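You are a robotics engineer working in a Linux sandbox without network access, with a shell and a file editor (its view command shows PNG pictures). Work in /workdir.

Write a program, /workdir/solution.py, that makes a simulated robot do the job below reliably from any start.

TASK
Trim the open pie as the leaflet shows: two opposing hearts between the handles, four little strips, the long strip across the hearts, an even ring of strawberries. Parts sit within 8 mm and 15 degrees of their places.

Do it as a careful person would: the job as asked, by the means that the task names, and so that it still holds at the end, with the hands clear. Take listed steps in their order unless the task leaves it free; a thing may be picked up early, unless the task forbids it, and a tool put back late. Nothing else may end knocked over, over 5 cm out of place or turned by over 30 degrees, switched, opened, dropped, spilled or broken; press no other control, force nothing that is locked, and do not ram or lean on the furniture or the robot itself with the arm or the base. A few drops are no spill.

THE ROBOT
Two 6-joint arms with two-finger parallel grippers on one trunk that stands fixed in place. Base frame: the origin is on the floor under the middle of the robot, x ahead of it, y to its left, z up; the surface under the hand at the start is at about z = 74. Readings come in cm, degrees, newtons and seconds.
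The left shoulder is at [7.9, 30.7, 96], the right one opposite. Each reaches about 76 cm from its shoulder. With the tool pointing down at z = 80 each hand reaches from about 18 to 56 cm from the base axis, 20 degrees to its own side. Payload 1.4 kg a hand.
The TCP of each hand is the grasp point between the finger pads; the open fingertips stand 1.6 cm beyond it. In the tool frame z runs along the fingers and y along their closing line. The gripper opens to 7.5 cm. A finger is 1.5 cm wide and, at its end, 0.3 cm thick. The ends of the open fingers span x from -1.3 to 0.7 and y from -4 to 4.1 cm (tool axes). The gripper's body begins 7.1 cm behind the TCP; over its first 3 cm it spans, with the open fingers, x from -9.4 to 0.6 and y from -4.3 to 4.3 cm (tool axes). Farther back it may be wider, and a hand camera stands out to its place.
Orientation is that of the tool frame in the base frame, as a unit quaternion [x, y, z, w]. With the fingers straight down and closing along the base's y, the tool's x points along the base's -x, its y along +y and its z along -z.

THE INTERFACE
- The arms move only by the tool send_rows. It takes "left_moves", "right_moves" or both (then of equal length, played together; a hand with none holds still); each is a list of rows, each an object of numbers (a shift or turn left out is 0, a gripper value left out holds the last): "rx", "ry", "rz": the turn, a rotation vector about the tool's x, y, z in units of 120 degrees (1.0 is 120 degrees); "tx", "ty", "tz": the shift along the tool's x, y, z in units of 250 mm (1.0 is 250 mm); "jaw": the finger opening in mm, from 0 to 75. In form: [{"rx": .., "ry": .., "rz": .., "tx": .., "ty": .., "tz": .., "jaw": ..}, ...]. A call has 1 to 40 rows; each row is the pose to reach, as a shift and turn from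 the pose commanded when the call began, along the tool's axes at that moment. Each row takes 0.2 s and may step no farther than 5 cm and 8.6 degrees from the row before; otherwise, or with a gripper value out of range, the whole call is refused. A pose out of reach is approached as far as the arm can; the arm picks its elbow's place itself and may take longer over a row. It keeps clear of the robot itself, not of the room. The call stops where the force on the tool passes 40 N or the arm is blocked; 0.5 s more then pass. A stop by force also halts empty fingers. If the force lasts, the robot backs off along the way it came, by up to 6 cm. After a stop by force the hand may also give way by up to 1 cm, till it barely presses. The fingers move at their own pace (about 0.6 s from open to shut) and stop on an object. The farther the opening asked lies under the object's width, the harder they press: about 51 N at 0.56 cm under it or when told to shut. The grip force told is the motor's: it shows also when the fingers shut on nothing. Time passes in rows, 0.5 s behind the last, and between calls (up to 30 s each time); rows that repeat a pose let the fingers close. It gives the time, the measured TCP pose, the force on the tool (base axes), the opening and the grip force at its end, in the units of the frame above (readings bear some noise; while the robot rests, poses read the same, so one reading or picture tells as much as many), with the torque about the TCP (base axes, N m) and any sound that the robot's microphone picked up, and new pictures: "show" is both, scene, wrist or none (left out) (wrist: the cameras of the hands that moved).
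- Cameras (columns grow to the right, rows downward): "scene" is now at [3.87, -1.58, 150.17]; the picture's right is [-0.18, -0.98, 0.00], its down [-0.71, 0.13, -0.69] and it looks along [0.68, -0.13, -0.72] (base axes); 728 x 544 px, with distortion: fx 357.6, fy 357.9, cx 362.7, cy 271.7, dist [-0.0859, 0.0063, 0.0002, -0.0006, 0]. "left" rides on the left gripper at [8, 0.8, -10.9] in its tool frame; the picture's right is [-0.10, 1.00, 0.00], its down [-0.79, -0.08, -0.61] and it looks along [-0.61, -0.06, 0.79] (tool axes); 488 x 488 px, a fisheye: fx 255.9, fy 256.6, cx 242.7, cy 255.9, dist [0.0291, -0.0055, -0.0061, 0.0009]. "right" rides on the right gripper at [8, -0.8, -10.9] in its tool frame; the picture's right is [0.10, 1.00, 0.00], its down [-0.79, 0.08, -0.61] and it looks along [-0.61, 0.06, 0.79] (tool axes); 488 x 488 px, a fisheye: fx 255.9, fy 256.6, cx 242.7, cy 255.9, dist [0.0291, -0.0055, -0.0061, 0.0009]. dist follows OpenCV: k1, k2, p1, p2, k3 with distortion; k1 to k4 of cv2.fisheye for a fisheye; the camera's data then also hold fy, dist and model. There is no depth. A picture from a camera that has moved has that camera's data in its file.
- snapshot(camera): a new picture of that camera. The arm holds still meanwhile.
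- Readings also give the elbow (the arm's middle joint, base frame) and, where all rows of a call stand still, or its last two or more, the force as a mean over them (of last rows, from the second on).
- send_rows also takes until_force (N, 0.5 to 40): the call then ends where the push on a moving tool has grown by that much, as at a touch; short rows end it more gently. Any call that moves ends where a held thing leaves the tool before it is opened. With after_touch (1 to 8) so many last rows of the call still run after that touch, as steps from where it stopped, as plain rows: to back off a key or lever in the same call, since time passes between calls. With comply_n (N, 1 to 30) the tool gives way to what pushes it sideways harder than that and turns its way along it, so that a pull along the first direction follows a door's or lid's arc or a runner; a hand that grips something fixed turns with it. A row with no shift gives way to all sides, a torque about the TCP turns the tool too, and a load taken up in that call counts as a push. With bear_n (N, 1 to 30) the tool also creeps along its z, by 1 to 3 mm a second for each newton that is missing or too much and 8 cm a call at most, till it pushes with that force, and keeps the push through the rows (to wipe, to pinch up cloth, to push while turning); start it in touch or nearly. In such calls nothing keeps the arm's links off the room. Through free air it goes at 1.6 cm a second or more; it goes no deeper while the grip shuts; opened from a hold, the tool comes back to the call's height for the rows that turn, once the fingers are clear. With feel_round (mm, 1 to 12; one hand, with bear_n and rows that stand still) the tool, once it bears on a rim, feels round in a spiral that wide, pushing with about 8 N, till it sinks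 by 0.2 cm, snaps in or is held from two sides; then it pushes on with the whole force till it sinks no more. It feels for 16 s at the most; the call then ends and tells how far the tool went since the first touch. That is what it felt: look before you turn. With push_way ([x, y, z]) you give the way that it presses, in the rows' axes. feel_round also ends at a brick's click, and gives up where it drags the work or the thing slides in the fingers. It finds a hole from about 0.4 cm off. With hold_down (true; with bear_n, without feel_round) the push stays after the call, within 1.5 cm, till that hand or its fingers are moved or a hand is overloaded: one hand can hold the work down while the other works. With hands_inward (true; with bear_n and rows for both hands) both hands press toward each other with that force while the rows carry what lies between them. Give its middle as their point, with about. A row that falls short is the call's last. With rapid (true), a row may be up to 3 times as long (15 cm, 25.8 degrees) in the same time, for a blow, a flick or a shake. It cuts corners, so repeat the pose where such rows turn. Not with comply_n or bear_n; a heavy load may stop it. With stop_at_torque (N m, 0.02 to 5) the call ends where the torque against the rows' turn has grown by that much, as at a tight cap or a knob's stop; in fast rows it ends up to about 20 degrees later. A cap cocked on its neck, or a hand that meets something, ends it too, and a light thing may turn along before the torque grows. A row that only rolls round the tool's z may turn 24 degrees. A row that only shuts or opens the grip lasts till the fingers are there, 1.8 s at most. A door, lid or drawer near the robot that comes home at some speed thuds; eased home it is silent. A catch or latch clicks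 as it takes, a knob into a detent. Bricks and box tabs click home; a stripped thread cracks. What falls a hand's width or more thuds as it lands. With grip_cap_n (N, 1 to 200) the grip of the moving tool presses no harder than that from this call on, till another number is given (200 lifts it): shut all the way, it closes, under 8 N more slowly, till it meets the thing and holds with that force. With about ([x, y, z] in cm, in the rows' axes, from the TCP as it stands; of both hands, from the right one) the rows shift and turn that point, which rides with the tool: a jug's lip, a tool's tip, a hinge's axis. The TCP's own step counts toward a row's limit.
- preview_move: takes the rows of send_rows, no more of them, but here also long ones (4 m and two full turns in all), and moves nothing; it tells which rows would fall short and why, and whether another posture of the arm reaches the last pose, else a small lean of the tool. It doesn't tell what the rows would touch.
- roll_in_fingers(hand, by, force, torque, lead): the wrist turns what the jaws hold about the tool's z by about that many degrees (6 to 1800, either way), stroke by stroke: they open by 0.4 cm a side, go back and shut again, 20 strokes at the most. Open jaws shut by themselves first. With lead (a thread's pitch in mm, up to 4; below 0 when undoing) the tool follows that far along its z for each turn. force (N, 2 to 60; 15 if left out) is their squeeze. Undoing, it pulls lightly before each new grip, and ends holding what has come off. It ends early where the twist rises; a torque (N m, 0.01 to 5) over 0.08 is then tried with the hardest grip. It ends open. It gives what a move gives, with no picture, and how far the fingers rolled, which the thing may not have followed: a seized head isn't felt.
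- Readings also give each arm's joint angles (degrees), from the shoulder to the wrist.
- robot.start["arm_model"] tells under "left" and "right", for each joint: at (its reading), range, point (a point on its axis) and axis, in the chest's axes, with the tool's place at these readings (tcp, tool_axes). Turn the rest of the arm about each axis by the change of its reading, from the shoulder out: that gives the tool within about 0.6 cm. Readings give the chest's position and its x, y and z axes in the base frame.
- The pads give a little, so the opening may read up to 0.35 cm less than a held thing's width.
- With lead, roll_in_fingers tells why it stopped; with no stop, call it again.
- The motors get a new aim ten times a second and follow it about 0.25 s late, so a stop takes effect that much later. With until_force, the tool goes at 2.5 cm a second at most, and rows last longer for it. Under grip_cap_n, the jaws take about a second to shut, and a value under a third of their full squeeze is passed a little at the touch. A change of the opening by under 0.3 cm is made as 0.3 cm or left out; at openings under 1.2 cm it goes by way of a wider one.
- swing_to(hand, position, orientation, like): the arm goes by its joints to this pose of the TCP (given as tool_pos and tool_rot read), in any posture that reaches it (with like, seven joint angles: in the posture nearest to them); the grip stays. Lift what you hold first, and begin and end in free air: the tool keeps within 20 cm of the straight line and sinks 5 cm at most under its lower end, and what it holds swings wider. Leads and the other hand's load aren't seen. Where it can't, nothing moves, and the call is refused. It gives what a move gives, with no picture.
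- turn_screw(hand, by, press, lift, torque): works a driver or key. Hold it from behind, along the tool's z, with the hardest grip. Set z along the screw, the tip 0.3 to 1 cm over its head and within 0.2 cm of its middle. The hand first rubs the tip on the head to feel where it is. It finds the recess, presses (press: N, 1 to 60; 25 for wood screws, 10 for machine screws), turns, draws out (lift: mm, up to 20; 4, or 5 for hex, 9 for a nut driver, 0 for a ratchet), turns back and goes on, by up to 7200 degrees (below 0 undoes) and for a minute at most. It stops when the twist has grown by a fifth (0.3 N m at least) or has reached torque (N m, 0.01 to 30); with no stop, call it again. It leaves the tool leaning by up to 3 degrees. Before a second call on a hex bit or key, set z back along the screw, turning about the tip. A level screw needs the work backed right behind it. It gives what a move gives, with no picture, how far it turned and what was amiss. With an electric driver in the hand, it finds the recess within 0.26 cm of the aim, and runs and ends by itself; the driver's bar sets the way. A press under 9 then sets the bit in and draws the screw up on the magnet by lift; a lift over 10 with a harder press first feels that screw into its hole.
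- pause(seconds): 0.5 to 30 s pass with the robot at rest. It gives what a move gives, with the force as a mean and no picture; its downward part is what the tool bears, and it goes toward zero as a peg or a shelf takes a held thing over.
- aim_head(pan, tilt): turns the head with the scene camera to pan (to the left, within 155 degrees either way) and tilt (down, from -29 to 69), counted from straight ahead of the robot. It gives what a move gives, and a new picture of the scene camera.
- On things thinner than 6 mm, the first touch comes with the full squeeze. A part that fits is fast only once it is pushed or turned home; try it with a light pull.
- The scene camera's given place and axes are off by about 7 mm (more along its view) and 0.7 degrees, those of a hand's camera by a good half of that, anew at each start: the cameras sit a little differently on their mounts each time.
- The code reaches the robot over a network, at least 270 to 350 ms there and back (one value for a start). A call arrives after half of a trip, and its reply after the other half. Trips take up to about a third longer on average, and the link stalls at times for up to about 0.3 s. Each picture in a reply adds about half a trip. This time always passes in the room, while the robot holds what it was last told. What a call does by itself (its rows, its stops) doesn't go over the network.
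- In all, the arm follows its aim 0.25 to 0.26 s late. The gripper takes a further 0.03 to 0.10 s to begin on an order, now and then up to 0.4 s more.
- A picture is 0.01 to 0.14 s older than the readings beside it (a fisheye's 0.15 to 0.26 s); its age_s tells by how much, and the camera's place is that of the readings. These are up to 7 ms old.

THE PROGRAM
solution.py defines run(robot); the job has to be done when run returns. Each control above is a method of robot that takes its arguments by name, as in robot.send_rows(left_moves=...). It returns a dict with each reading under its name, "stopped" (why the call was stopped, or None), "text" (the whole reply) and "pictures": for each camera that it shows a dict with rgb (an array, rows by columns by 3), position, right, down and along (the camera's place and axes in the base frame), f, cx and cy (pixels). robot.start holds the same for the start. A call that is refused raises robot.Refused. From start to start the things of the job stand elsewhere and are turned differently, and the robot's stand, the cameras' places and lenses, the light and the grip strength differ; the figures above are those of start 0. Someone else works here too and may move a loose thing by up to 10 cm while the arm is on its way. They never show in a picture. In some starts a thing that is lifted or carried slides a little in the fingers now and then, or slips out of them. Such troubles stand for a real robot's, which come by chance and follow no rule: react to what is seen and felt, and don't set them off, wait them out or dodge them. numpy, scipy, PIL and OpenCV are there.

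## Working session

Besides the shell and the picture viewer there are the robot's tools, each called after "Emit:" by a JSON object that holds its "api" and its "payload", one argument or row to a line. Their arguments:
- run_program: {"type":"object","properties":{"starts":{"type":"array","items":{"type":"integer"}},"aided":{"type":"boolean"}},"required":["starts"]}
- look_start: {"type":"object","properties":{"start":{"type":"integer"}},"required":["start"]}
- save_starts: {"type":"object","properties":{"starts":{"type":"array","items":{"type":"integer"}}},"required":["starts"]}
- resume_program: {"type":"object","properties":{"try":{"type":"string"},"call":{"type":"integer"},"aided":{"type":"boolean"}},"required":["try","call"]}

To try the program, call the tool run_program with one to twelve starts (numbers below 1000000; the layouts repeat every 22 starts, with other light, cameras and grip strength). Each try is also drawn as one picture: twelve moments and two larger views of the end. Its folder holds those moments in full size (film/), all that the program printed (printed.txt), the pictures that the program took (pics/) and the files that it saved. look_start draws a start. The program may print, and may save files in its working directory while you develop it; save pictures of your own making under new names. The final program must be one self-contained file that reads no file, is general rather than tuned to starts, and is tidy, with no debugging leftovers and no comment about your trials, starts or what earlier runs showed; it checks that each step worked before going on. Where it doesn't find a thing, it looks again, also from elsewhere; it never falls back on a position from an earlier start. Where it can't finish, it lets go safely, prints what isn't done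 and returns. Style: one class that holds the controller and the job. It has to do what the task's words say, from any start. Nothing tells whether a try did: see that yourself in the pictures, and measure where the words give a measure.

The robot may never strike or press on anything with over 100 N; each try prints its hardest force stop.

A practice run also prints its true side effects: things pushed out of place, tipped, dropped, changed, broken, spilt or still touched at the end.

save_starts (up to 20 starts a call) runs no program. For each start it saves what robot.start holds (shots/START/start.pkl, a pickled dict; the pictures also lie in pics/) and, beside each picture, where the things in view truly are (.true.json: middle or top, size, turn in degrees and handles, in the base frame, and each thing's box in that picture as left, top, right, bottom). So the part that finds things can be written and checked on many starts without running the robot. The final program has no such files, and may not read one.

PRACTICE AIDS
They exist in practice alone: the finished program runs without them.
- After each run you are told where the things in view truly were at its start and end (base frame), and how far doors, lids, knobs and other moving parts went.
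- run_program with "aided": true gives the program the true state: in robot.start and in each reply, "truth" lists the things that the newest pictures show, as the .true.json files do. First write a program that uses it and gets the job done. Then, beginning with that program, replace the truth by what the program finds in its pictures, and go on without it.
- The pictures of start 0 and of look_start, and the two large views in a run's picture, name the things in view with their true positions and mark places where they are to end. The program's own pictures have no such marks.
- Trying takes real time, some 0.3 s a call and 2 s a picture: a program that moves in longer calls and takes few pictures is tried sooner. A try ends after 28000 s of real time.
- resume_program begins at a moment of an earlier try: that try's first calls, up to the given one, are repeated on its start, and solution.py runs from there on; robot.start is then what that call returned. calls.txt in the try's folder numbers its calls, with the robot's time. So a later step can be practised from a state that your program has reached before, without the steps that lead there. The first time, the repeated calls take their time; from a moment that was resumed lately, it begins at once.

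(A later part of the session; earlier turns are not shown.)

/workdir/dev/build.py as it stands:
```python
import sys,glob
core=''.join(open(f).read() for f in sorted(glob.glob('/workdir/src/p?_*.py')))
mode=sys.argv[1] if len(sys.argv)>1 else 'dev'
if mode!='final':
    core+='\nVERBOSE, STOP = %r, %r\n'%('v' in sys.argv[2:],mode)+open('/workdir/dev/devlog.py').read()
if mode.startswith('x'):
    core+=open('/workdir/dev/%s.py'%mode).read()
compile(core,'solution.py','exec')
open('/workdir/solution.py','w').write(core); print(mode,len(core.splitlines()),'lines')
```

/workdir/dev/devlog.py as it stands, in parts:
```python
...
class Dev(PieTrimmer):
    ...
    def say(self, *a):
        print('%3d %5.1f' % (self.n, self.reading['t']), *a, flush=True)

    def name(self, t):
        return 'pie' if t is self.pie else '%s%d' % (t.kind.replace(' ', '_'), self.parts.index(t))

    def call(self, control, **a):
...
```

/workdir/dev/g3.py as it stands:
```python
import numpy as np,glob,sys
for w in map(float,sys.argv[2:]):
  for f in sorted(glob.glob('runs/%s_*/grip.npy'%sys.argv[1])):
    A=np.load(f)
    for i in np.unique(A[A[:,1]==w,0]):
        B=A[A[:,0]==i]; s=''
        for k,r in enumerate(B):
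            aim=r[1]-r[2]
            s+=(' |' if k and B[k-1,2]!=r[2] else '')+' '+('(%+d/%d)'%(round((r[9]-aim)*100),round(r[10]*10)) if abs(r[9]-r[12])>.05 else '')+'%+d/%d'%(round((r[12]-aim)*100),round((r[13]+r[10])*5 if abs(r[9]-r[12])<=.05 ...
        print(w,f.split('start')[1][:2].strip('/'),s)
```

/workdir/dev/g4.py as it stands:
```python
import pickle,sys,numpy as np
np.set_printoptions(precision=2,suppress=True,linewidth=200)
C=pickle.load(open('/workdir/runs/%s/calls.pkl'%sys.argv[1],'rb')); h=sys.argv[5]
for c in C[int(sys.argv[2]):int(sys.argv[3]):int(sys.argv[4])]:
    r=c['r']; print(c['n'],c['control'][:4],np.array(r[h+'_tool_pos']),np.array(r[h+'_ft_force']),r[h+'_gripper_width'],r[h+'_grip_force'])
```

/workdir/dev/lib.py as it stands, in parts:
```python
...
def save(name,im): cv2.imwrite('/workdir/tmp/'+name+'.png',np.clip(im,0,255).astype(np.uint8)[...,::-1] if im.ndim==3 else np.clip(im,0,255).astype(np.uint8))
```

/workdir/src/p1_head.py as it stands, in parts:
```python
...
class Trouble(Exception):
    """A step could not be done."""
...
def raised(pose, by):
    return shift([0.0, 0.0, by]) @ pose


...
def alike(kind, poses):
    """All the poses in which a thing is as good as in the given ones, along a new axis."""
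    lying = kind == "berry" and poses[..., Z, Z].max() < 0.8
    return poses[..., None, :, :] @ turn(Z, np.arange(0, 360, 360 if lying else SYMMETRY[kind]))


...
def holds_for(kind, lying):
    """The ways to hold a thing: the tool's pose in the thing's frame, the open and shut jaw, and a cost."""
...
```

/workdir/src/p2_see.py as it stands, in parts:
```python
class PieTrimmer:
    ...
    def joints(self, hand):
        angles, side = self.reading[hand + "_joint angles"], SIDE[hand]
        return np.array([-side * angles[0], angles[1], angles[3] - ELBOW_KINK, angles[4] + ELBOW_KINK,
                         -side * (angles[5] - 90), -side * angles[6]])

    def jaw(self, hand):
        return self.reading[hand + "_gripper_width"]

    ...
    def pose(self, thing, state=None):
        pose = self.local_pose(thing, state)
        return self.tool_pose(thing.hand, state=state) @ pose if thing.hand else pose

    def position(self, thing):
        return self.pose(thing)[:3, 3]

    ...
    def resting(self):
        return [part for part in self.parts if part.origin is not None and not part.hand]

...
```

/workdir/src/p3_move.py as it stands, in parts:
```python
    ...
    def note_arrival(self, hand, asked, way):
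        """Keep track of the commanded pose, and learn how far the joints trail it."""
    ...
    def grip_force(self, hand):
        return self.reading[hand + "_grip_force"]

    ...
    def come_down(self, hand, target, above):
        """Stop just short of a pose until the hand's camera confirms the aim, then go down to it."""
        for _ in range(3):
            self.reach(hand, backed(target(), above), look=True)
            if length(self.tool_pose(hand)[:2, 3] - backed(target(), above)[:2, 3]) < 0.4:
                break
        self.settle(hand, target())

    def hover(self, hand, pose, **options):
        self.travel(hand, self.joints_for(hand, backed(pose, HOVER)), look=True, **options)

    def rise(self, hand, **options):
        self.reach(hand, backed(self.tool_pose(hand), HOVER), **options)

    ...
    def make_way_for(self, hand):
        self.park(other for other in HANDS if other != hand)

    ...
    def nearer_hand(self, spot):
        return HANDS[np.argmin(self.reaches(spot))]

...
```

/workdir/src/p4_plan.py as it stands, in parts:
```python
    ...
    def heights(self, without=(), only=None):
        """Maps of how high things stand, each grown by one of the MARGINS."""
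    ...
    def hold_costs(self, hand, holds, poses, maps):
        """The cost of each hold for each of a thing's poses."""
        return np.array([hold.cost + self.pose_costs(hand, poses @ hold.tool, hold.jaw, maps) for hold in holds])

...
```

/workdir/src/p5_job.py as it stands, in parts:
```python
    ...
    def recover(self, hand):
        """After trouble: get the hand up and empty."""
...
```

```bash
cd /workdir && grep -E "PART|settled" runs/031_start7/log.txt; grep -E "PART|settled" runs/031_start8/log.txt; python dev/g4.py 031_start7 290 385 4 right; echo; python dev/g3.py 031 1.1 1.4 3.6 4.23
```

```text
 23  99.4      settled [-0.06 -0.05  0.03]
 23  99.4 PART 0 long_strip6 [50.23 15.15 75.2 ]
114 235.4      settled [-0.06  0.05 -0.06]
114 235.4 PART 1 little_strip2 [46.52 25.58 75.17]
206 378.2      settled [-0.08  0.1  -0.1 ]
206 378.2 PART 2 little_strip3 [54.07 33.83 75.21]
295 516.6      settled [-0.11 -0.08 -0.05]
295 516.6 PART 3 little_strip4 [48.79 29.78 75.17]
384 655.1      settled [-0.02  0.1  -0.04]
384 655.1 PART 4 little_strip5 [47.79 16.12 75.2 ]
473 786.5      settled [-0.   -0.1   0.05]
473 786.5 PART 5 heart0 [56.46 18.99 75.22]
564 918.6      settled [-0.03  0.08 -0.05]
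564 918.6 PART 6 heart1 [58.84 26.23 75.22]
 23 103.2      settled [ 0.08 -0.04 -0.01]
 23 103.2 PART 0 long_strip6 [31.92 -9.4  75.18]
114 239.8      settled [-0.15  0.05  0.06]
114 239.8 PART 1 little_strip2 [33.49  2.51 75.2 ]
204 365.7      settled [-0.04  0.01 -0.06]
204 365.7 PART 2 little_strip3 [35.75  6.68 75.21]
294 489.1      settled [-0.04 -0.01 -0.07]
294 489.1 PART 3 little_strip4 [40.14 11.54 75.34]
387 630.6      settled [ 0.16 -0.1  -0.04]
387 630.6 PART 4 little_strip5 [32.39 -1.57 75.2 ]
476 760.9      settled [0.06 0.06 0.03]
476 760.9 PART 5 heart0 [40.48 -3.26 75.21]
569 901.4      settled [-0.07 -0.09  0.01]
569 901.4 PART 6 heart1 [44.86  3.99 75.21]
291 send [ 17.04 -50.88  99.25] [-0.2 -0.2 -0.3] 4.99 0.0
295 send [ 17.04 -50.88  99.25] [ 0.5 -0.5  0.5] 4.99 0.1
299 send [ 17.04 -50.88  99.25] [ 1.  -1.   0.2] 4.99 0.0
303 send [ 17.04 -50.88  99.25] [-0.6  0.3  0.3] 4.99 0.1
307 send [ 17.04 -50.88  99.25] [ 0.  -0.1  0.7] 4.99 0.0
311 send [ 17.04 -50.88  99.25] [-0.2  0.6 -0.5] 4.99 0.0
315 send [ 17.04 -50.88  99.25] [-0.4 -0.4  0.2] 4.99 0.1
319 paus [ 17.04 -50.88  99.25] [-0.2 -0.1 -0.6] 4.99 0.0
323 paus [ 17.04 -50.88  99.25] [-0.8 -0.3  0.1] 4.99 0.0
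327 send [ 17.04 -50.88  99.25] [ 0.8 -0.6 -0.5] 4.99 0.0
331 send [ 17.04 -50.88  99.25] [ 0.   0.4 -0.6] 4.99 0.1
335 send [ 17.04 -50.88  99.25] [ 0.  -0.6  0.6] 4.99 0.2
339 send [ 17.04 -50.88  99.25] [ 0.3 -0.5  0.1] 4.99 0.0
343 send [ 17.04 -50.88  99.25] [ 0.1  0.1 -0.9] 4.99 0.1
347 paus [ 17.04 -50.88  99.25] [ 0.4 -0.1 -0.2] 4.99 0.1
351 paus [ 17.04 -50.88  99.25] [ 0.8 -0.6 -0.1] 4.99 0.0
355 send [ 17.04 -50.88  99.25] [-0.1  0.3  0.2] 4.99 0.1
359 send [ 17.04 -50.88  99.25] [ 0.7 -0.2  0. ] 4.99 0.1
363 send [ 17.04 -50.88  99.25] [-0.9 -1.4 -0.3] 4.99 0.1
367 send [ 17.04 -50.88  99.25] [ 0.5  0.4 -0.6] 4.99 0.1
371 send [ 17.04 -50.88  99.25] [-0.1  0.8 -0.2] 4.99 0.0
375 paus [ 17.04 -50.88  99.25] [-0.7  0.4 -0.2] 4.99 0.0
379 paus [ 17.04 -50.88  99.25] [-0.1  0.1 -0.4] 4.99 0.0
383 send [ 17.04 -50.88  99.25] [ 0.1  0.1 -0.7] 4.99 0.0

1.1 11  +1/20 +1/18 +1/6 +1/0 | +6/0 +6/1 +6/1 +6/0 | -4/0 +3/2 +0/0 -4/0 | -7/1 +5/1 +1/0 +8/2 | +10/0 +2/1 +10/0 +10/4 | +7/0 -9/4 -1/1 -1/2
1.1 2  -1/22 +4/18 -3/12 +2/14 | -3/26 -3/28 -3/26 -3/31 | +2/32 +2/34 +2/32 +2/28! | (-3/21)+2/0! +9/1 +7/1 +2/0 | -2/4 +0/0 +2/0 +7/1 | +3/9 -5/18 -7/22 +7/0
1.1 3  -2/16 +2/16 +3/18 -2/0 | +3/0 +3/0 +3/0 +2/0 | +7/2 +5/0 +5/0 +4/2 | +5/0 -3/0 +2/0 -7/0 | -2/0 -4/0 -6/3 +4/0 | -2/5 +7/1 -2/20 +7/0
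1.1 5  +5/1 +1/1 +1/4 +1/9 | -4/18 +3/1 +3/1 +3/0 | +5/0 +5/0 +1/1 -6/0 | -7/0 -7/0 -11/2 +10/1 | -9/1 +8/1 -2/0 -2/1 | +6/0 +3/1 +3/0 +6/2
1.1 7  -1/22 +4/17 -1/21 +4/14 | +0/27 +0/22! +2/14 (+29/1)-4/17 | +1/22 -2/23 -2/29 -4/32 | -1/34 (-19/145)-1/27 +8/0 +3/0 | +4/20 -3/28 +2/17 +4/19 | +2/23 +5/4 +7/0 -2/25
1.1 8  -1/18 +1/16 +3/8 +4/12 | +1/21 (-57/210)-9/2 +1/2 +1/0 | +6/1 +7/4 +7/0 +7/0 | -6/1 -4/2 +1/0 +10/5 | -6/0 -9/0 +4/2 -9/1 | -7/0 +6/1 +9/0 +0/15
1.4 11  -1/16 +2/20 +6/21 -13/56 | +0/3 +0/0 +0/1 +0/0 | +5/2 +5/0 +5/0 +5/0 | -2/2 -2/1 -2/1 -2/0 | +3/0 +3/1 +3/2 +3/1 | -4/0 -4/0 -4/0 -4/0
1.4 11  +2/6 -13/54 -1/14 +2/22 | +0/23 +4/14 -8/62 +4/18 | +5/30 -7/70 -7/60 -7/61 | +6/38 +6/46 -2/76! +6/43 | +7/48 +3/67 (+30/1)+11/41! +3/63 | +12/60 +4/84 +8/68 +4/86
1.4 2  +5/0 +5/0 +5/0 +3/0 | -2/2 -2/6 -2/0 -2/0 | +3/0 +3/0 +3/4 +3/0 | -1/0 -1/0 -1/2 -1/4 | +4/1 +4/0 +4/1 +4/0 | -1/2 -1/0 -1/0 -1/1
1.4 2  +0/8 +3/6 +5/13 -16/46 | +3/20 -11/50 +1/17 +5/0 | +1/0 +1/1 +1/0 +1/5 | +6/2 +6/3 +6/0 -4/0 | +1/1 +1/6 +1/2 +4/6 | -1/10 +1/6 -1/1 +1/3
1.4 3  -3/15 -1/10 +4/18 +2/0 | -3/0 -3/1 -3/2 -3/0 | +2/0 +2/1 +2/1 +2/0 | -4/0 -4/1 -4/0 -4/0 | +1/0 +1/0 +1/0 +1/0 | -3/0 -3/0 -3/0 -3/0
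1.4 3  -16/48 +4/5 -16/51 -4/1 | +1/0 +1/0 +1/0 +1/0 | +4/2 +4/2 +4/0 +4/2 | -2/6 -2/2 -2/1 -2/8 | +3/0 +1/0 +1/2 +1/0 | -3/8 -3/2 -3/0 -3/0
1.4 5  -1/24 +2/18 +2/8 +2/6 | +0/18 +4/17 -13/56 +0/22 | -8/60 +5/17 -8/57 +2/18 | +3/31 -7/74! -7/63! -7/63 | +5/42 +2/42 (+8/20)+2/27! +5/18 | +3/32 -4/45! +3/21 (-21/108)+3/20
1.4 5  -1/10 +2/22 +5/18 -1/16 | -13/51 +0/22 +4/18 -13/56 | +2/2 +2/0 +2/1 -2/0 | +3/1 +3/0 +3/0 +3/0 | +2/1 +2/1 +2/2 +2/0 | +3/1 +7/0 +7/3 +3/0
1.4 7  +2/2 +2/0 +2/2 +2/0 | -4/0 -4/0 -4/0 -4/0 | +1/0 +1/0 +1/0 +1/1 | -2/1 -2/0 -2/1 -2/1 | +3/0 +3/0 +3/0 +3/0 | -3/0 -3/0 -3/0 -3/0
1.4 7  +5/4 -2/1 -2/1 -4/0 | +1/0 +1/0 -1/0 -1/0 | +1/0 +1/0 -1/0 -1/0 | +4/1 +2/0 +2/0 +2/0 | -4/0 +3/1 +3/0 +0/0 | -3/0 -6/0 +3/1 +1/0
1.4 8  -1/18 +2/16 +5/14 -16/46 | +2/18 -13/56 +0/18 +4/15 | +2/23 -10/68 +3/18 -8/61 | +3/36 -9/82! -12/89! +2/28 | +3/36 (+32/0)+25/0 +4/22 (+26/1)+0/27 | +1/40 (-8/93)+3/7! +0/24 +1/12
1.4 8  +2/0 +2/1 +2/0 +2/1 | -3/1 -3/0 -3/0 -3/0 | +2/0 +2/0 +2/0 +2/3 | -3/1 -3/1 -3/1 -3/0 | +2/2 +2/1 +2/0 +3/0 | -2/0 -2/0 -2/2 -2/1
3.6 11  +5/11 +1/18 +1/8 +1/4 | -2/19 +2/18 +10/1 +2/20 | -1/20 +3/20 (-16/28)+11/1 +3/20 | +4/16 -15/27 +0/12! +0/12 | -3/18! +1/18 -10/33 +1/16! | -1/24! +2/20 -5/34! -13/38!
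3.6 11  +1/4 +5/5 +5/4 +5/6 | +2/8 +6/0 +6/1 +6/2 | -1/10 +3/13 +3/10 (-20/22)+11/1 | -4/14 +0/16 +4/2 +4/0 | +1/12 +9/1 +5/16 +9/0 | -1/10 +2/12 +2/10 -1/2
3.6 2  -1/1 -1/0 -1/0 -1/0 | +4/0 +4/1 +4/1 +4/1 | -1/8 +2/3 +4/16 +11/0 | -1/23 +2/0 +2/0 +2/3 | -3/9 +0/12 +2/12 +4/11 | +2/14 +5/14 +2/0 +2/0
3.6 2  -1/12 +1/16 +4/10 +1/18 | -1/22 +1/0 -1/2 -1/3 | +4/3 +4/2 +4/4 +4/4 | -1/6 -1/8 +2/1 -1/1 | (-22/16)+9/2 -3/8 -3/6 +0/6 | (+9/1)-17/25 +12/4 +2/0 +2/0
3.6 3  +4/12 (+4/8)-2/20 +0/17 +3/17 | +1/19 +1/0 +1/2 +1/2 | -3/7 -3/4 -2/4 -2/0 | +3/1 +3/2 +3/4 +3/2 | -1/5 -1/0 -3/0 -3/0 | +2/2 +1/1 +1/0 +1/0
3.6 3  +3/6 +4/2 +4/0 +4/1 | -2/0 -2/7 -2/0 +0/4 | +5/4 +6/4 -3/5 -2/3 | +2/1 +2/0 +0/1 +0/0 | -4/1 -4/0 -4/2 +4/2 | -1/3 -1/0 -1/4 -1/0
3.6 5  +0/8 +0/12 +0/8 +3/8 | -2/12 +1/10 +1/10 -2/0 | +3/0 +3/0 +3/6 +3/2 | -2/9 +1/12 +1/12 +8/0 | (-18/20)+9/0 +3/10 -1/0 -4/4 | +1/1 +1/6 +1/5 +1/2
3.6 5  +0/13 +0/6 +3/10 +3/10 | +1/14 +1/11 (+11/1)-2/0 -2/0 | +3/0 +3/0 +3/0 +3/2 | -2/0 -2/0 -2/2 -2/2 | +3/0 +3/2 +3/2 +3/0 | -3/4 -3/7 +1/10 +1/14
3.6 7  +5/10 +9/0 +0/7 +2/10 | +1/8 +3/16 +3/2 +3/6 | -1/8 +1/16 +6/0 +4/0 | +2/8 -2/4 +0/10 +2/10 | -2/10 +0/10 -2/4 +0/10 | +12/2 +12/2 -1/6 -1/6
3.6 7  -2/13 +2/18 +9/1 +0/19 | +1/22 +3/18 (-19/16)+12/1 -1/10 | +10/0 +4/18 +10/0 +4/19 | +2/20 +4/0 +4/0 +4/3 | +5/19 +9/0 +5/21 -2/20 | -17/22 -17/22 -17/22 -17/27
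3.6 8  -2/10 +1/14 +4/16 +9/2 | (-19/20)+11/5 +2/0 +1/2 +1/1 | -3/4 -3/0 -3/8 -3/3 | +2/4 +2/4 +2/2 +2/2 | -3/6 -1/4 +0/12 +1/12 | -1/12 +0/12 +2/12 -1/0
3.6 8  +7/0 +0/14 +2/7 +4/5 | -1/4 -1/8 +1/6 +2/6 | -1/10 +1/10 +1/8 +2/10 | -1/16 +2/10 +4/0 +4/0 | +0/4 +0/3 +0/0 +0/6 | +5/1 +5/2 +5/4 +5/2
4.23 11  +0/10 -15/21! +0/13! +0/15! | -2/18! +1/14 -10/22! +1/10 | +3/14! +3/12! +3/12 -9/18! | -8/26! -8/27! -16/30! +0/17! | -3/28! +1/18 +1/8! +1/18 | +2/22! -6/22! +2/20! -6/26!
4.23 11  +0/10 -11/18! +0/10! +0/6 | -2/19! +1/12 -14/27! -2/14! | -9/26! +3/8! +3/16 -9/21! | +0/18! (+101/2)+4/16! -4/20! +0/18 | -7/32! -3/2! +1/14 (-26/45)+1/0! | +2/16! -2/20! +2/15 (-25/46)-6/1!
4.23 2  -14/15! -4/10! -2/10! -14/12! | -11/18! -9/14! -11/19! +1/14! | -11/21! -9/18! -13/21! +3/6 | -13/14! -1/11! +1/5! -13/20! | -8/13! -8/16! -11/14! (-27/37)-1/0! | -1/11! -8/13! -8/20! -8/16!
4.23 2  -2/8! +1/10! +3/2! -14/16! | -14/13! -2/13! -11/15! -2/7! | -9/13! -16/24! -6/13! -9/13! | -1/15! -16/28 -13/22! -1/13! | -18/30! (-20/32)-3/19 -1/16! -15/26 | (-20/39)-3/22! -6/24! +2/8! -15/15!
4.23 3  -17/16! -14/16! -14/16! -14/15 | -18/21! -14/18! -2/12! -10/19! | -13/20! -17/22! -9/18! -10/19! | (-24/38)+0/15! (-24/41)-5/6 -2/6! +3/8! | -16/20! -13/16! -16/20! -15/22! | -13/20! -10/20! -11/19! -10/15!
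4.23 3  -3/12! -3/7! +1/2! -15/14 | -15/22! -15/20 -14/19! -2/10! | -12/18! -9/17! -10/18! -15/21! | -8/21! -13/28! -12/21! (-2/101)-8/17 | -18/36! +5/16 (-21/40)-5/24! +3/8 | -10/25! -10/20! -10/17! -11/19!
4.23 5  -12/12! -2/8! +1/10! +1/9! | -1/13! -1/12! -1/15! -1/5! | -2/10 -2/6 -2/5 +1/10 | -14/16 -14/18! -14/14! -14/16! | +1/11 +1/6 (-20/24)+1/1! +1/10 | -1/3 -1/8 -1/7 +2/8
4.23 5  -2/8! -2/4! +1/6! +1/4 | -1/10! -1/10! -1/10 (-62/48)-1/3! | -2/10! -2/6! +1/8! +1/6! | -1/8! -1/8! +3/12 +3/8! | -3/10! -3/9! +1/10 +1/13 | -1/14! +2/6 +2/8 -15/29!
4.23 7  -14/18! -1/11! +1/10! +1/4! | -1/10! +2/9! (-16/50)-3/6! -1/5! | -11/19! +0/8 +2/8 -11/20! | -10/20! +3/14 -15/29! -2/10! | -8/20! -10/20! (-25/42)-1/0! +1/8 | +0/12! +2/10 (-27/39)+2/0! -9/18!
4.23 7  -1/14! +1/12! +1/14 -17/20! | -1/14! +4/10 -7/18! -12/18! | -11/22! -7/22! -11/20! -2/14! | -6/22! +3/5! +3/6! -17/19! | -1/17 +1/12 +1/4! -12/18! | (-27/34)+0/16! +2/12! +4/13 -11/20!
4.23 8  -2/10! +0/8! +2/6 +0/2! | -2/5! -2/6! -1/7 +0/4! | -3/12! -1/6! +1/12! +3/10 | -2/10! +1/10! -3/4! -2/7! | -11/14! +1/10! (-17/24)-4/19! -3/14! | -14/22! -1/18! +1/15! -5/20!
4.23 8  +2/8! +4/4! +9/2 +2/4 | -2/10 -1/12! +0/8 +1/6 | -1/14! +0/10! +1/8 +3/10 | +0/8! +2/11 +4/10! +2/8 | -1/10! +1/12! +2/10 -14/20! | +3/8 -14/20! -2/11! +1/13!
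```

```bash
cd /workdir && cat > dev/xvar.py <<'EOF'


class Dev(Dev):
    def G(self, hand, rows, cap=None, wiggle=False):
        t = self.reading['t']
        R = [{} if j is None else {'jaw': 10.0 * j} for j in rows]
        for i, r in enumerate(R):
            r['tz'] = -0.0024 * (wiggle and (len(R) - i) % 2 == 0)
        if wiggle and len(R) % 2:
            R[0]['tz'] = -0.0048
        self.call('send_rows', **{hand + '_moves': R}, show='none', **({} if cap is None else {'grip_cap_n': cap}))
        self.note_arrival(hand, self.arms[hand].command, np.zeros(6))
        return [self.reading['t'] - t, self.jaw(hand), self.grip_force(hand), bool(self.reading['stopped'])]

    def trials(self, hand, w, i, caps, up):
        w0, weak = w, 0
        d = {1.1: 0.05, 1.4: 0.08}.get(w, 0.12)
        free = 200 if caps else None
        rng = np.random.default_rng(int(abs(self.joints(hand)).sum() * 1000))
        order = [v for _ in range(4 if caps else 6) for v in rng.permutation([1, 2, 3, 4, 5, 6, 7, 8] if caps else [1, 2, 3, 4, 8])] + [0] * 3
        for v in order:
            aim = w - d
            if aim < 1.03:
                break
            self.G(hand, [w + 0.9], cap=free)
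            a = self.G(hand, [aim + (0.3 if v == 2 else 0.45)])
            if v == 0:
                b = self.G(hand, [aim])
            elif v == 1:
                b = self.G(hand, [aim] + [aim + 0.12] * 3, wiggle=True)
            elif v == 2:
                b = self.G(hand, [aim + 0.07])
            elif v == 3:
                b = self.G(hand, [aim] * 4, wiggle=True)
            elif v == 4:
                b = self.G(hand, [aim] * 2 + [aim + 0.12] * 4, wiggle=True)
            elif v in (5, 6, 7):
                b = self.G(hand, [aim], cap={5: 1, 6: 4, 7: 12}[v])
            elif v == 8:
                b = self.G(hand, [aim, aim + 0.12])
            c = self.G(hand, [None] * 4, wiggle=True)
            self.data.append([i, w0, w, aim, v, caps, up] + a + b + c)
            weak = (weak + 1) * (max(b[2], c[2]) < 0.45)
            if weak >= 2:
                w -= 0.06
                if w < w0 - 0.8:
                    break
        self.G(hand, [w0 + 1.0], cap=free)

    def fetch_pie(self):
        self.data = []
        K = lambda k: [p for p in self.resting() if p.kind == k]
        H, S = K('heart'), K('little strip')
        flip = int(abs(self.position(self.pie)).sum() * 10) % 2
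        for i, (thing, w) in enumerate(zip(H[:1] + S[:2] + H[1:] + S[2:] + K('long strip'), (4.23, 3.6, 1.4, 4.23, 3.6, 1.4, 1.1))):
            holds = [h for h in holds_for(thing.kind, False) if h.width == w]
            starts, maps = alike(thing.kind, self.pose(thing)), self.heights([thing])
            hand = self.nearer_hand(self.position(thing))
            costs = self.hold_costs(hand, holds, starts, maps)
            k, s = np.unravel_index(np.argmin(costs), costs.shape)
            if not np.isfinite(costs[k, s]):
                continue
            hold, start, up = holds[k], starts[s], 0.17 * ((i + flip) % 2)
            target = lambda: raised(max(alike(thing.kind, self.pose(thing)), key=lambda pose: np.sum(pose[:3, :3] * start[:3, :3])) @ hold.tool, up)
            try:
                self.make_way_for(hand)
                self.hover(hand, target(), jaw=hold.jaw + 0.4)
                self.come_down(hand, target, 1.5)
                self.say('PART', i, self.name(thing), self.position(thing))
                self.trials(hand, w, i, i > 2, up)
                self.rise(hand, look=True)
                self.say('AFTER', i, self.name(thing), self.position(thing), thing.lost)
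            except Trouble as e:
                print('Trouble', e)
                self.recover(hand)
            np.save('grip.npy', np.array(self.data, float))
        raise Trouble('stop')


def run(robot):
    import contextlib
    with open('log.txt', 'w') as f, contextlib.redirect_stdout(f):
        Dev(robot).run()
EOF
python dev/build.py xvar
```

```text
xvar 1827 lines
```

Emit:
{"api": "run_program", "payload": {
  "starts": [2,3,5,7,8,11],
  "aided": false
}}

```text
start 2: the program ran to its end; ended at 1091 s after 670 calls; force stops 0; side effects: tart bit1 broken; tart bit3 broken; picture: runs/032_start2/film.png
truly, at the start (base frame, cm): thick pastry heart middle [54.9, 43.0, 75.2], turned -112.0 degrees; thick pastry heart middle [51.2, 35.6, 75.2], turned -98.0 degrees; little pastry strip middle [46.0, 48.5, 75.2], turned -20.0 degrees; little pastry strip middle [44.7, 44.0, 75.2], turned -12.0 degrees; little pastry strip middle [43.4, 39.4, 75.2], turned -20.0 degrees; little pastry strip middle [42.0, 34.9, 75.2], turned -12.0 degrees; long pastry strip middle [44.1, 29.1, 75.2], turned -14.0 degrees; hulled strawberry middle [70.2, -23.6, 75.7], turned 51.0 degrees; hulled strawberry middle [58.3, -16.9, 76.5], turned -105.0 degrees; hulled strawberry middle [44.3, -8.1, 75.7], turned 87.0 degrees; hulled strawberry middle [39.7, -28.5, 75.7], turned 177.0 degrees; hulled strawberry middle [72.0, -18.4, 75.7], turned -178.0 degrees; hulled strawberry middle [57.5, -47.7, 75.7], turned 7.0 degrees; hulled strawberry middle [43.3, -38.9, 75.7], turned -131.0 degrees; hulled strawberry middle [33.4, -22.1, 75.7], turned 68.0 degrees; hulled strawberry middle [50.3, -17.1, 76.5], turned 162.0 degrees
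truly, at the end (base frame, cm): thick pastry heart middle [55.1, 41.8, 75.2], turned -118.0 degrees; thick pastry heart middle [51.4, 34.2, 75.2], turned -104.0 degrees; little pastry strip middle [45.4, 47.0, 75.2], turned -19.0 degrees; little pastry strip middle [44.7, 42.3, 75.2], turned -13.0 degrees; little pastry strip middle [43.5, 38.1, 75.2], turned -20.0 degrees; little pastry strip middle [42.1, 34.1, 75.2], turned -12.0 degrees; long pastry strip middle [44.0, 27.7, 75.2], turned -15.0 degrees; hulled strawberry middle [70.2, -23.6, 75.7], turned 51.0 degrees; hulled strawberry middle [58.3, -16.9, 76.5], turned -105.0 degrees; hulled strawberry middle [44.3, -8.1, 75.7], turned 87.0 degrees; hulled strawberry middle [39.7, -28.5, 75.7], turned 177.0 degrees; hulled strawberry middle [72.0, -18.4, 75.7], turned -178.0 degrees; hulled strawberry middle [57.5, -47.7, 75.7], turned 7.0 degrees; hulled strawberry middle [43.3, -38.9, 75.7], turned -131.0 degrees; hulled strawberry middle [33.4, -22.1, 75.7], turned 68.0 degrees; hulled strawberry middle [50.3, -17.1, 76.5], turned 162.0 degrees

start 3: the program ran to its end; ended at 1167 s after 723 calls; force stops 0; side effects: tart bit1 broken; tart bit2 broken; tart bit3 broken; picture: runs/032_start3/film.png
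truly, at the start (base frame, cm): thick pastry heart middle [57.8, 35.4, 75.2], turned -117.0 degrees; thick pastry heart middle [55.0, 27.5, 75.2], turned -101.0 degrees; little pastry strip middle [50.5, 40.6, 75.2], turned -23.0 degrees; little pastry strip middle [48.9, 36.2, 75.2], turned -15.0 degrees; little pastry strip middle [47.4, 31.7, 75.2], turned -23.0 degrees; little pastry strip middle [45.8, 27.3, 75.2], turned -15.0 degrees; long pastry strip middle [45.5, 20.7, 75.2], turned 133.0 degrees; hulled strawberry middle [52.1, -44.5, 76.5], turned -139.0 degrees; hulled strawberry middle [71.8, -39.6, 75.7], turned 129.0 degrees; hulled strawberry middle [64.5, -40.4, 76.5], turned -166.0 degrees; hulled strawberry middle [72.3, -29.7, 75.7], turned -141.0 degrees; hulled strawberry middle [28.1, -29.7, 75.7], turned -14.0 degrees; hulled strawberry middle [49.7, -51.3, 75.7], turned -38.0 degrees; hulled strawberry middle [38.8, -46.8, 75.7], turned -65.0 degrees; hulled strawberry middle [61.2, -33.6, 76.5], turned -80.0 degrees; hulled strawberry middle [35.5, -38.4, 75.7], turned -142.0 degrees
truly, at the end (base frame, cm): thick pastry heart middle [60.1, 33.3, 75.2], turned -127.0 degrees; thick pastry heart middle [57.0, 25.6, 75.2], turned -112.0 degrees; little pastry strip middle [53.8, 38.8, 75.2], turned -28.0 degrees; little pastry strip middle [47.1, 36.0, 74.4], turned -26.0 degrees; little pastry strip middle [49.9, 30.5, 75.2], turned -29.0 degrees; little pastry strip middle [47.9, 26.5, 75.2], turned -21.0 degrees; long pastry strip middle [46.8, 19.4, 75.2], turned 126.0 degrees; hulled strawberry middle [52.1, -44.5, 76.5], turned -139.0 degrees; hulled strawberry middle [71.8, -39.6, 75.7], turned 129.0 degrees; hulled strawberry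 middle [64.5, -40.4, 76.5], turned -166.0 degrees; hulled strawberry middle [72.3, -29.7, 75.7], turned -141.0 degrees; hulled strawberry middle [28.1, -29.7, 75.7], turned -14.0 degrees; hulled strawberry middle [49.7, -51.3, 75.7], turned -38.0 degrees; hulled strawberry middle [38.8, -46.8, 75.7], turned -65.0 degrees; hulled strawberry middle [61.2, -33.6, 76.5], turned -80.0 degrees; hulled strawberry middle [35.5, -38.4, 75.7], turned -142.0 degrees

start 5: the program ran to its end; ended at 1154 s after 676 calls; force stops 0; side effects: tart heart0 broken; tart bit0 broken; tart bit1 broken; tart bit2 broken; picture: runs/032_start5/film.png
truly, at the start (base frame, cm): thick pastry heart middle [48.6, 7.5, 75.2], turned 11.0 degrees; thick pastry heart middle [44.6, -1.0, 75.2], turned 46.0 degrees; little pastry strip middle [39.4, 11.7, 75.2], turned -13.0 degrees; little pastry strip middle [38.7, 7.1, 75.2], turned -5.0 degrees; little pastry strip middle [37.9, 2.4, 75.2], turned -13.0 degrees; little pastry strip middle [37.1, -2.2, 75.2], turned -5.0 degrees; long pastry strip middle [38.7, -9.4, 75.2], turned -13.0 degrees; hulled strawberry middle [55.0, -69.5, 76.5], turned -40.0 degrees; hulled strawberry middle [64.1, -60.5, 75.7], turned 109.0 degrees; hulled strawberry middle [26.5, -46.2, 75.7], turned -25.0 degrees; hulled strawberry middle [44.4, -78.7, 75.7], turned 143.0 degrees; hulled strawberry middle [64.6, -77.1, 75.7], turned -73.0 degrees; hulled strawberry middle [73.1, -50.6, 75.7], turned -103.0 degrees; hulled strawberry middle [24.8, -59.4, 75.7], turned 127.0 degrees; hulled strawberry middle [56.2, -60.9, 76.5], turned -114.0 degrees; hulled strawberry middle [37.7, -39.3, 75.7], turned 112.0 degrees
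truly, at the end (base frame, cm): thick pastry heart middle [42.7, 10.4, 75.2], turned 17.0 degrees; thick pastry heart middle [40.3, 0.8, 75.2], turned 51.0 degrees; little pastry strip middle [36.8, 12.0, 75.2], turned -14.0 degrees; little pastry strip middle [33.1, 8.2, 75.2], turned 4.0 degrees; little pastry strip middle [35.4, 3.3, 75.2], turned -4.0 degrees; little pastry strip middle [33.1, -1.3, 75.2], turned 5.0 degrees; long pastry strip middle [36.1, -8.0, 75.2], turned -3.0 degrees; hulled strawberry middle [55.0, -69.5, 76.5], turned -40.0 degrees; hulled strawberry middle [64.1, -60.5, 75.7], turned 109.0 degrees; hulled strawberry middle [26.5, -46.2, 75.7], turned -25.0 degrees; hulled strawberry middle [44.4, -78.7, 75.7], turned 143.0 degrees; hulled strawberry middle [64.6, -77.1, 75.7], turned -73.0 degrees; hulled strawberry middle [73.1, -50.6, 75.7], turned -103.0 degrees; hulled strawberry middle [24.8, -59.4, 75.7], turned 127.0 degrees; hulled strawberry middle [56.2, -60.9, 76.5], turned -114.0 degrees; hulled strawberry middle [37.7, -39.3, 75.7], turned 112.0 degrees

start 7: the program ran to its end; ended at 1238 s after 748 calls; force stops 0; side effects: tart bit0 broken; tart bit1 broken; tart bit3 broken; picture: runs/032_start7/film.png
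truly, at the start (base frame, cm): thick pastry heart middle [57.1, 29.7, 75.2], turned -47.0 degrees; thick pastry heart middle [54.3, 22.6, 75.2], turned -88.0 degrees; little pastry strip middle [46.9, 34.4, 75.2], turned -10.0 degrees; little pastry strip middle [46.4, 29.7, 75.2], turned -2.0 degrees; little pastry strip middle [44.6, 25.4, 75.2], turned 141.0 degrees; little pastry strip middle [45.3, 20.4, 75.2], turned -2.0 degrees; long pastry strip middle [48.4, 15.0, 75.2], turned -4.0 degrees; hulled strawberry middle [67.3, -51.7, 75.7], turned 14.0 degrees; hulled strawberry middle [77.7, -37.9, 75.7], turned -135.0 degrees; hulled strawberry middle [32.0, -52.6, 75.7], turned 6.0 degrees; hulled strawberry middle [74.4, -29.2, 75.7], turned 15.0 degrees; hulled strawberry middle [41.2, -51.6, 75.7], turned -8.0 degrees; hulled strawberry middle [57.6, -61.3, 75.7], turned -56.0 degrees; hulled strawberry middle [58.5, -30.0, 76.5], turned 92.0 degrees; hulled strawberry middle [49.4, -49.9, 76.5], turned 47.0 degrees; hulled strawberry middle [54.1, -35.7, 76.5], turned -156.0 degrees
truly, at the end (base frame, cm): thick pastry heart middle [55.2, 27.5, 75.2], turned -43.0 degrees; thick pastry heart middle [52.3, 19.8, 75.2], turned -83.0 degrees; little pastry strip middle [44.7, 32.8, 75.2], turned -8.0 degrees; little pastry strip middle [43.6, 26.7, 75.2], turned 1.0 degrees; little pastry strip middle [44.6, 22.5, 75.2], turned 156.0 degrees; little pastry strip middle [43.5, 19.6, 75.2], turned -2.0 degrees; long pastry strip middle [46.7, 12.5, 75.2], turned -3.0 degrees; hulled strawberry middle [67.3, -51.7, 75.7], turned 14.0 degrees; hulled strawberry middle [77.7, -37.9, 75.7], turned -135.0 degrees; hulled strawberry middle [32.0, -52.6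, 75.7], turned 6.0 degrees; hulled strawberry middle [74.4, -29.2, 75.7], turned 15.0 degrees; hulled strawberry middle [41.2, -51.6, 75.7], turned -8.0 degrees; hulled strawberry middle [57.6, -61.3, 75.7], turned -56.0 degrees; hulled strawberry middle [58.5, -30.0, 76.5], turned 92.0 degrees; hulled strawberry middle [49.4, -49.9, 76.5], turned 47.0 degrees; hulled strawberry middle [54.1, -35.7, 76.5], turned -156.0 degrees

start 8: the program ran to its end; ended at 1205 s after 744 calls; force stops 0; side effects: tart heart1 broken; tart bit0 broken; tart bit1 broken; tart bit2 broken; tart bit3 broken; picture: runs/032_start8/film.png
truly, at the start (base frame, cm): thick pastry heart middle [43.6, 2.8, 75.2], turned -124.0 degrees; thick pastry heart middle [39.9, -4.7, 75.2], turned -108.0 degrees; little pastry strip middle [37.6, 9.9, 75.2], turned -103.0 degrees; little pastry strip middle [34.8, 4.6, 75.2], turned -22.0 degrees; little pastry strip middle [32.8, 0.4, 75.2], turned -30.0 degrees; little pastry strip middle [30.7, -3.8, 75.2], turned -22.0 degrees; long pastry strip middle [31.8, -9.9, 75.2], turned -24.0 degrees; hulled strawberry middle [34.7, -44.8, 75.7], turned 77.0 degrees; hulled strawberry middle [33.6, -80.8, 75.7], turned 85.0 degrees; hulled strawberry middle [55.4, -54.4, 76.5], turned -61.0 degrees; hulled strawberry middle [26.7, -59.6, 75.7], turned -106.0 degrees; hulled strawberry middle [28.2, -34.6, 75.7], turned 51.0 degrees; hulled strawberry middle [61.2, -58.8, 75.7], turned 133.0 degrees; hulled strawberry middle [53.6, -74.5, 76.5], turned -28.0 degrees; hulled strawberry middle [28.8, -66.3, 75.7], turned 119.0 degrees; hulled strawberry middle [39.2, -57.8, 76.5], turned -96.0 degrees
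truly, at the end (base frame, cm): thick pastry heart middle [42.9, 3.2, 75.2], turned -121.0 degrees; thick pastry heart middle [39.8, -4.9, 75.2], turned -113.0 degrees; little pastry strip middle [37.0, 10.4, 75.2], turned -103.0 degrees; little pastry strip middle [34.3, 5.0, 75.2], turned -22.0 degrees; little pastry strip middle [32.6, 0.9, 75.2], turned -30.0 degrees; little pastry strip middle [30.4, -2.6, 75.2], turned -22.0 degrees; long pastry strip middle [31.3, -9.4, 75.2], turned -24.0 degrees; hulled strawberry middle [34.7, -44.8, 75.7], turned 77.0 degrees; hulled strawberry middle [33.6, -80.8, 75.7], turned 85.0 degrees; hulled strawberry middle [55.4, -54.4, 76.5], turned -61.0 degrees; hulled strawberry middle [26.7, -59.6, 75.7], turned -106.0 degrees; hulled strawberry middle [28.2, -34.6, 75.7], turned 51.0 degrees; hulled strawberry middle [61.2, -58.8, 75.7], turned 133.0 degrees; hulled strawberry middle [53.6, -74.5, 76.5], turned -28.0 degrees; hulled strawberry middle [28.8, -66.3, 75.7], turned 119.0 degrees; hulled strawberry middle [39.2, -57.8, 76.5], turned -96.0 degrees

start 11: the program ran to its end; ended at 1304 s after 834 calls; force stops 0; side effects: tart bit0 broken; picture: runs/032_start11/film.png
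truly, at the start (base frame, cm): thick pastry heart middle [54.9, 36.0, 75.2], turned -93.0 degrees; thick pastry heart middle [55.7, 27.7, 75.2], turned -77.0 degrees; little pastry strip middle [46.1, 37.7, 75.2], turned 1.0 degrees; little pastry strip middle [46.5, 33.1, 75.2], turned 9.0 degrees; little pastry strip middle [46.9, 28.4, 75.2], turned 1.0 degrees; little pastry strip middle [47.3, 23.7, 75.2], turned 9.0 degrees; long pastry strip middle [51.4, 19.0, 75.2], turned 7.0 degrees; hulled strawberry middle [39.1, -42.9, 75.7], turned -18.0 degrees; hulled strawberry middle [77.0, -25.7, 75.7], turned -34.0 degrees; hulled strawberry middle [54.9, -35.2, 76.5], turned 167.0 degrees; hulled strawberry middle [69.7, -52.0, 75.2], turned 163.0 degrees; hulled strawberry middle [66.8, -32.5, 76.5], turned 36.0 degrees; hulled strawberry middle [55.5, -25.5, 76.5], turned -131.0 degrees; hulled strawberry middle [47.0, -40.6, 75.7], turned 65.0 degrees; hulled strawberry middle [78.6, -32.0, 75.7], turned 24.0 degrees; hulled strawberry middle [59.1, -53.1, 75.7], turned 180.0 degrees
truly, at the end (base frame, cm): thick pastry heart middle [56.3, 33.1, 75.2], turned -92.0 degrees; thick pastry heart middle [57.6, 24.6, 75.2], turned -74.0 degrees; little pastry strip middle [48.0, 36.3, 75.2], turned 0.0 degrees; little pastry strip middle [43.3, 33.1, 74.4], turned -17.0 degrees; little pastry strip middle [49.1, 25.1, 75.2], turned 1.0 degrees; little pastry strip middle [49.1, 22.3, 75.2], turned 7.0 degrees; long pastry strip middle [53.5, 16.0, 75.2], turned 8.0 degrees; hulled strawberry middle [39.1, -42.9, 75.7], turned -18.0 degrees; hulled strawberry middle [77.0, -25.7, 75.7], turned -34.0 degrees; hulled strawberry middle [54.9, -35.2, 76.5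], turned 167.0 degrees; hulled strawberry middle [69.7, -52.0, 75.2], turned 163.0 degrees; hulled strawberry middle [66.8, -32.5, 76.5], turned 36.0 degrees; hulled strawberry middle [55.5, -25.5, 76.5], turned -131.0 degrees; hulled strawberry middle [47.0, -40.6, 75.7], turned 65.0 degrees; hulled strawberry middle [78.6, -32.0, 75.7], turned 24.0 degrees; hulled strawberry middle [59.1, -53.1, 75.7], turned 180.0 degrees
```

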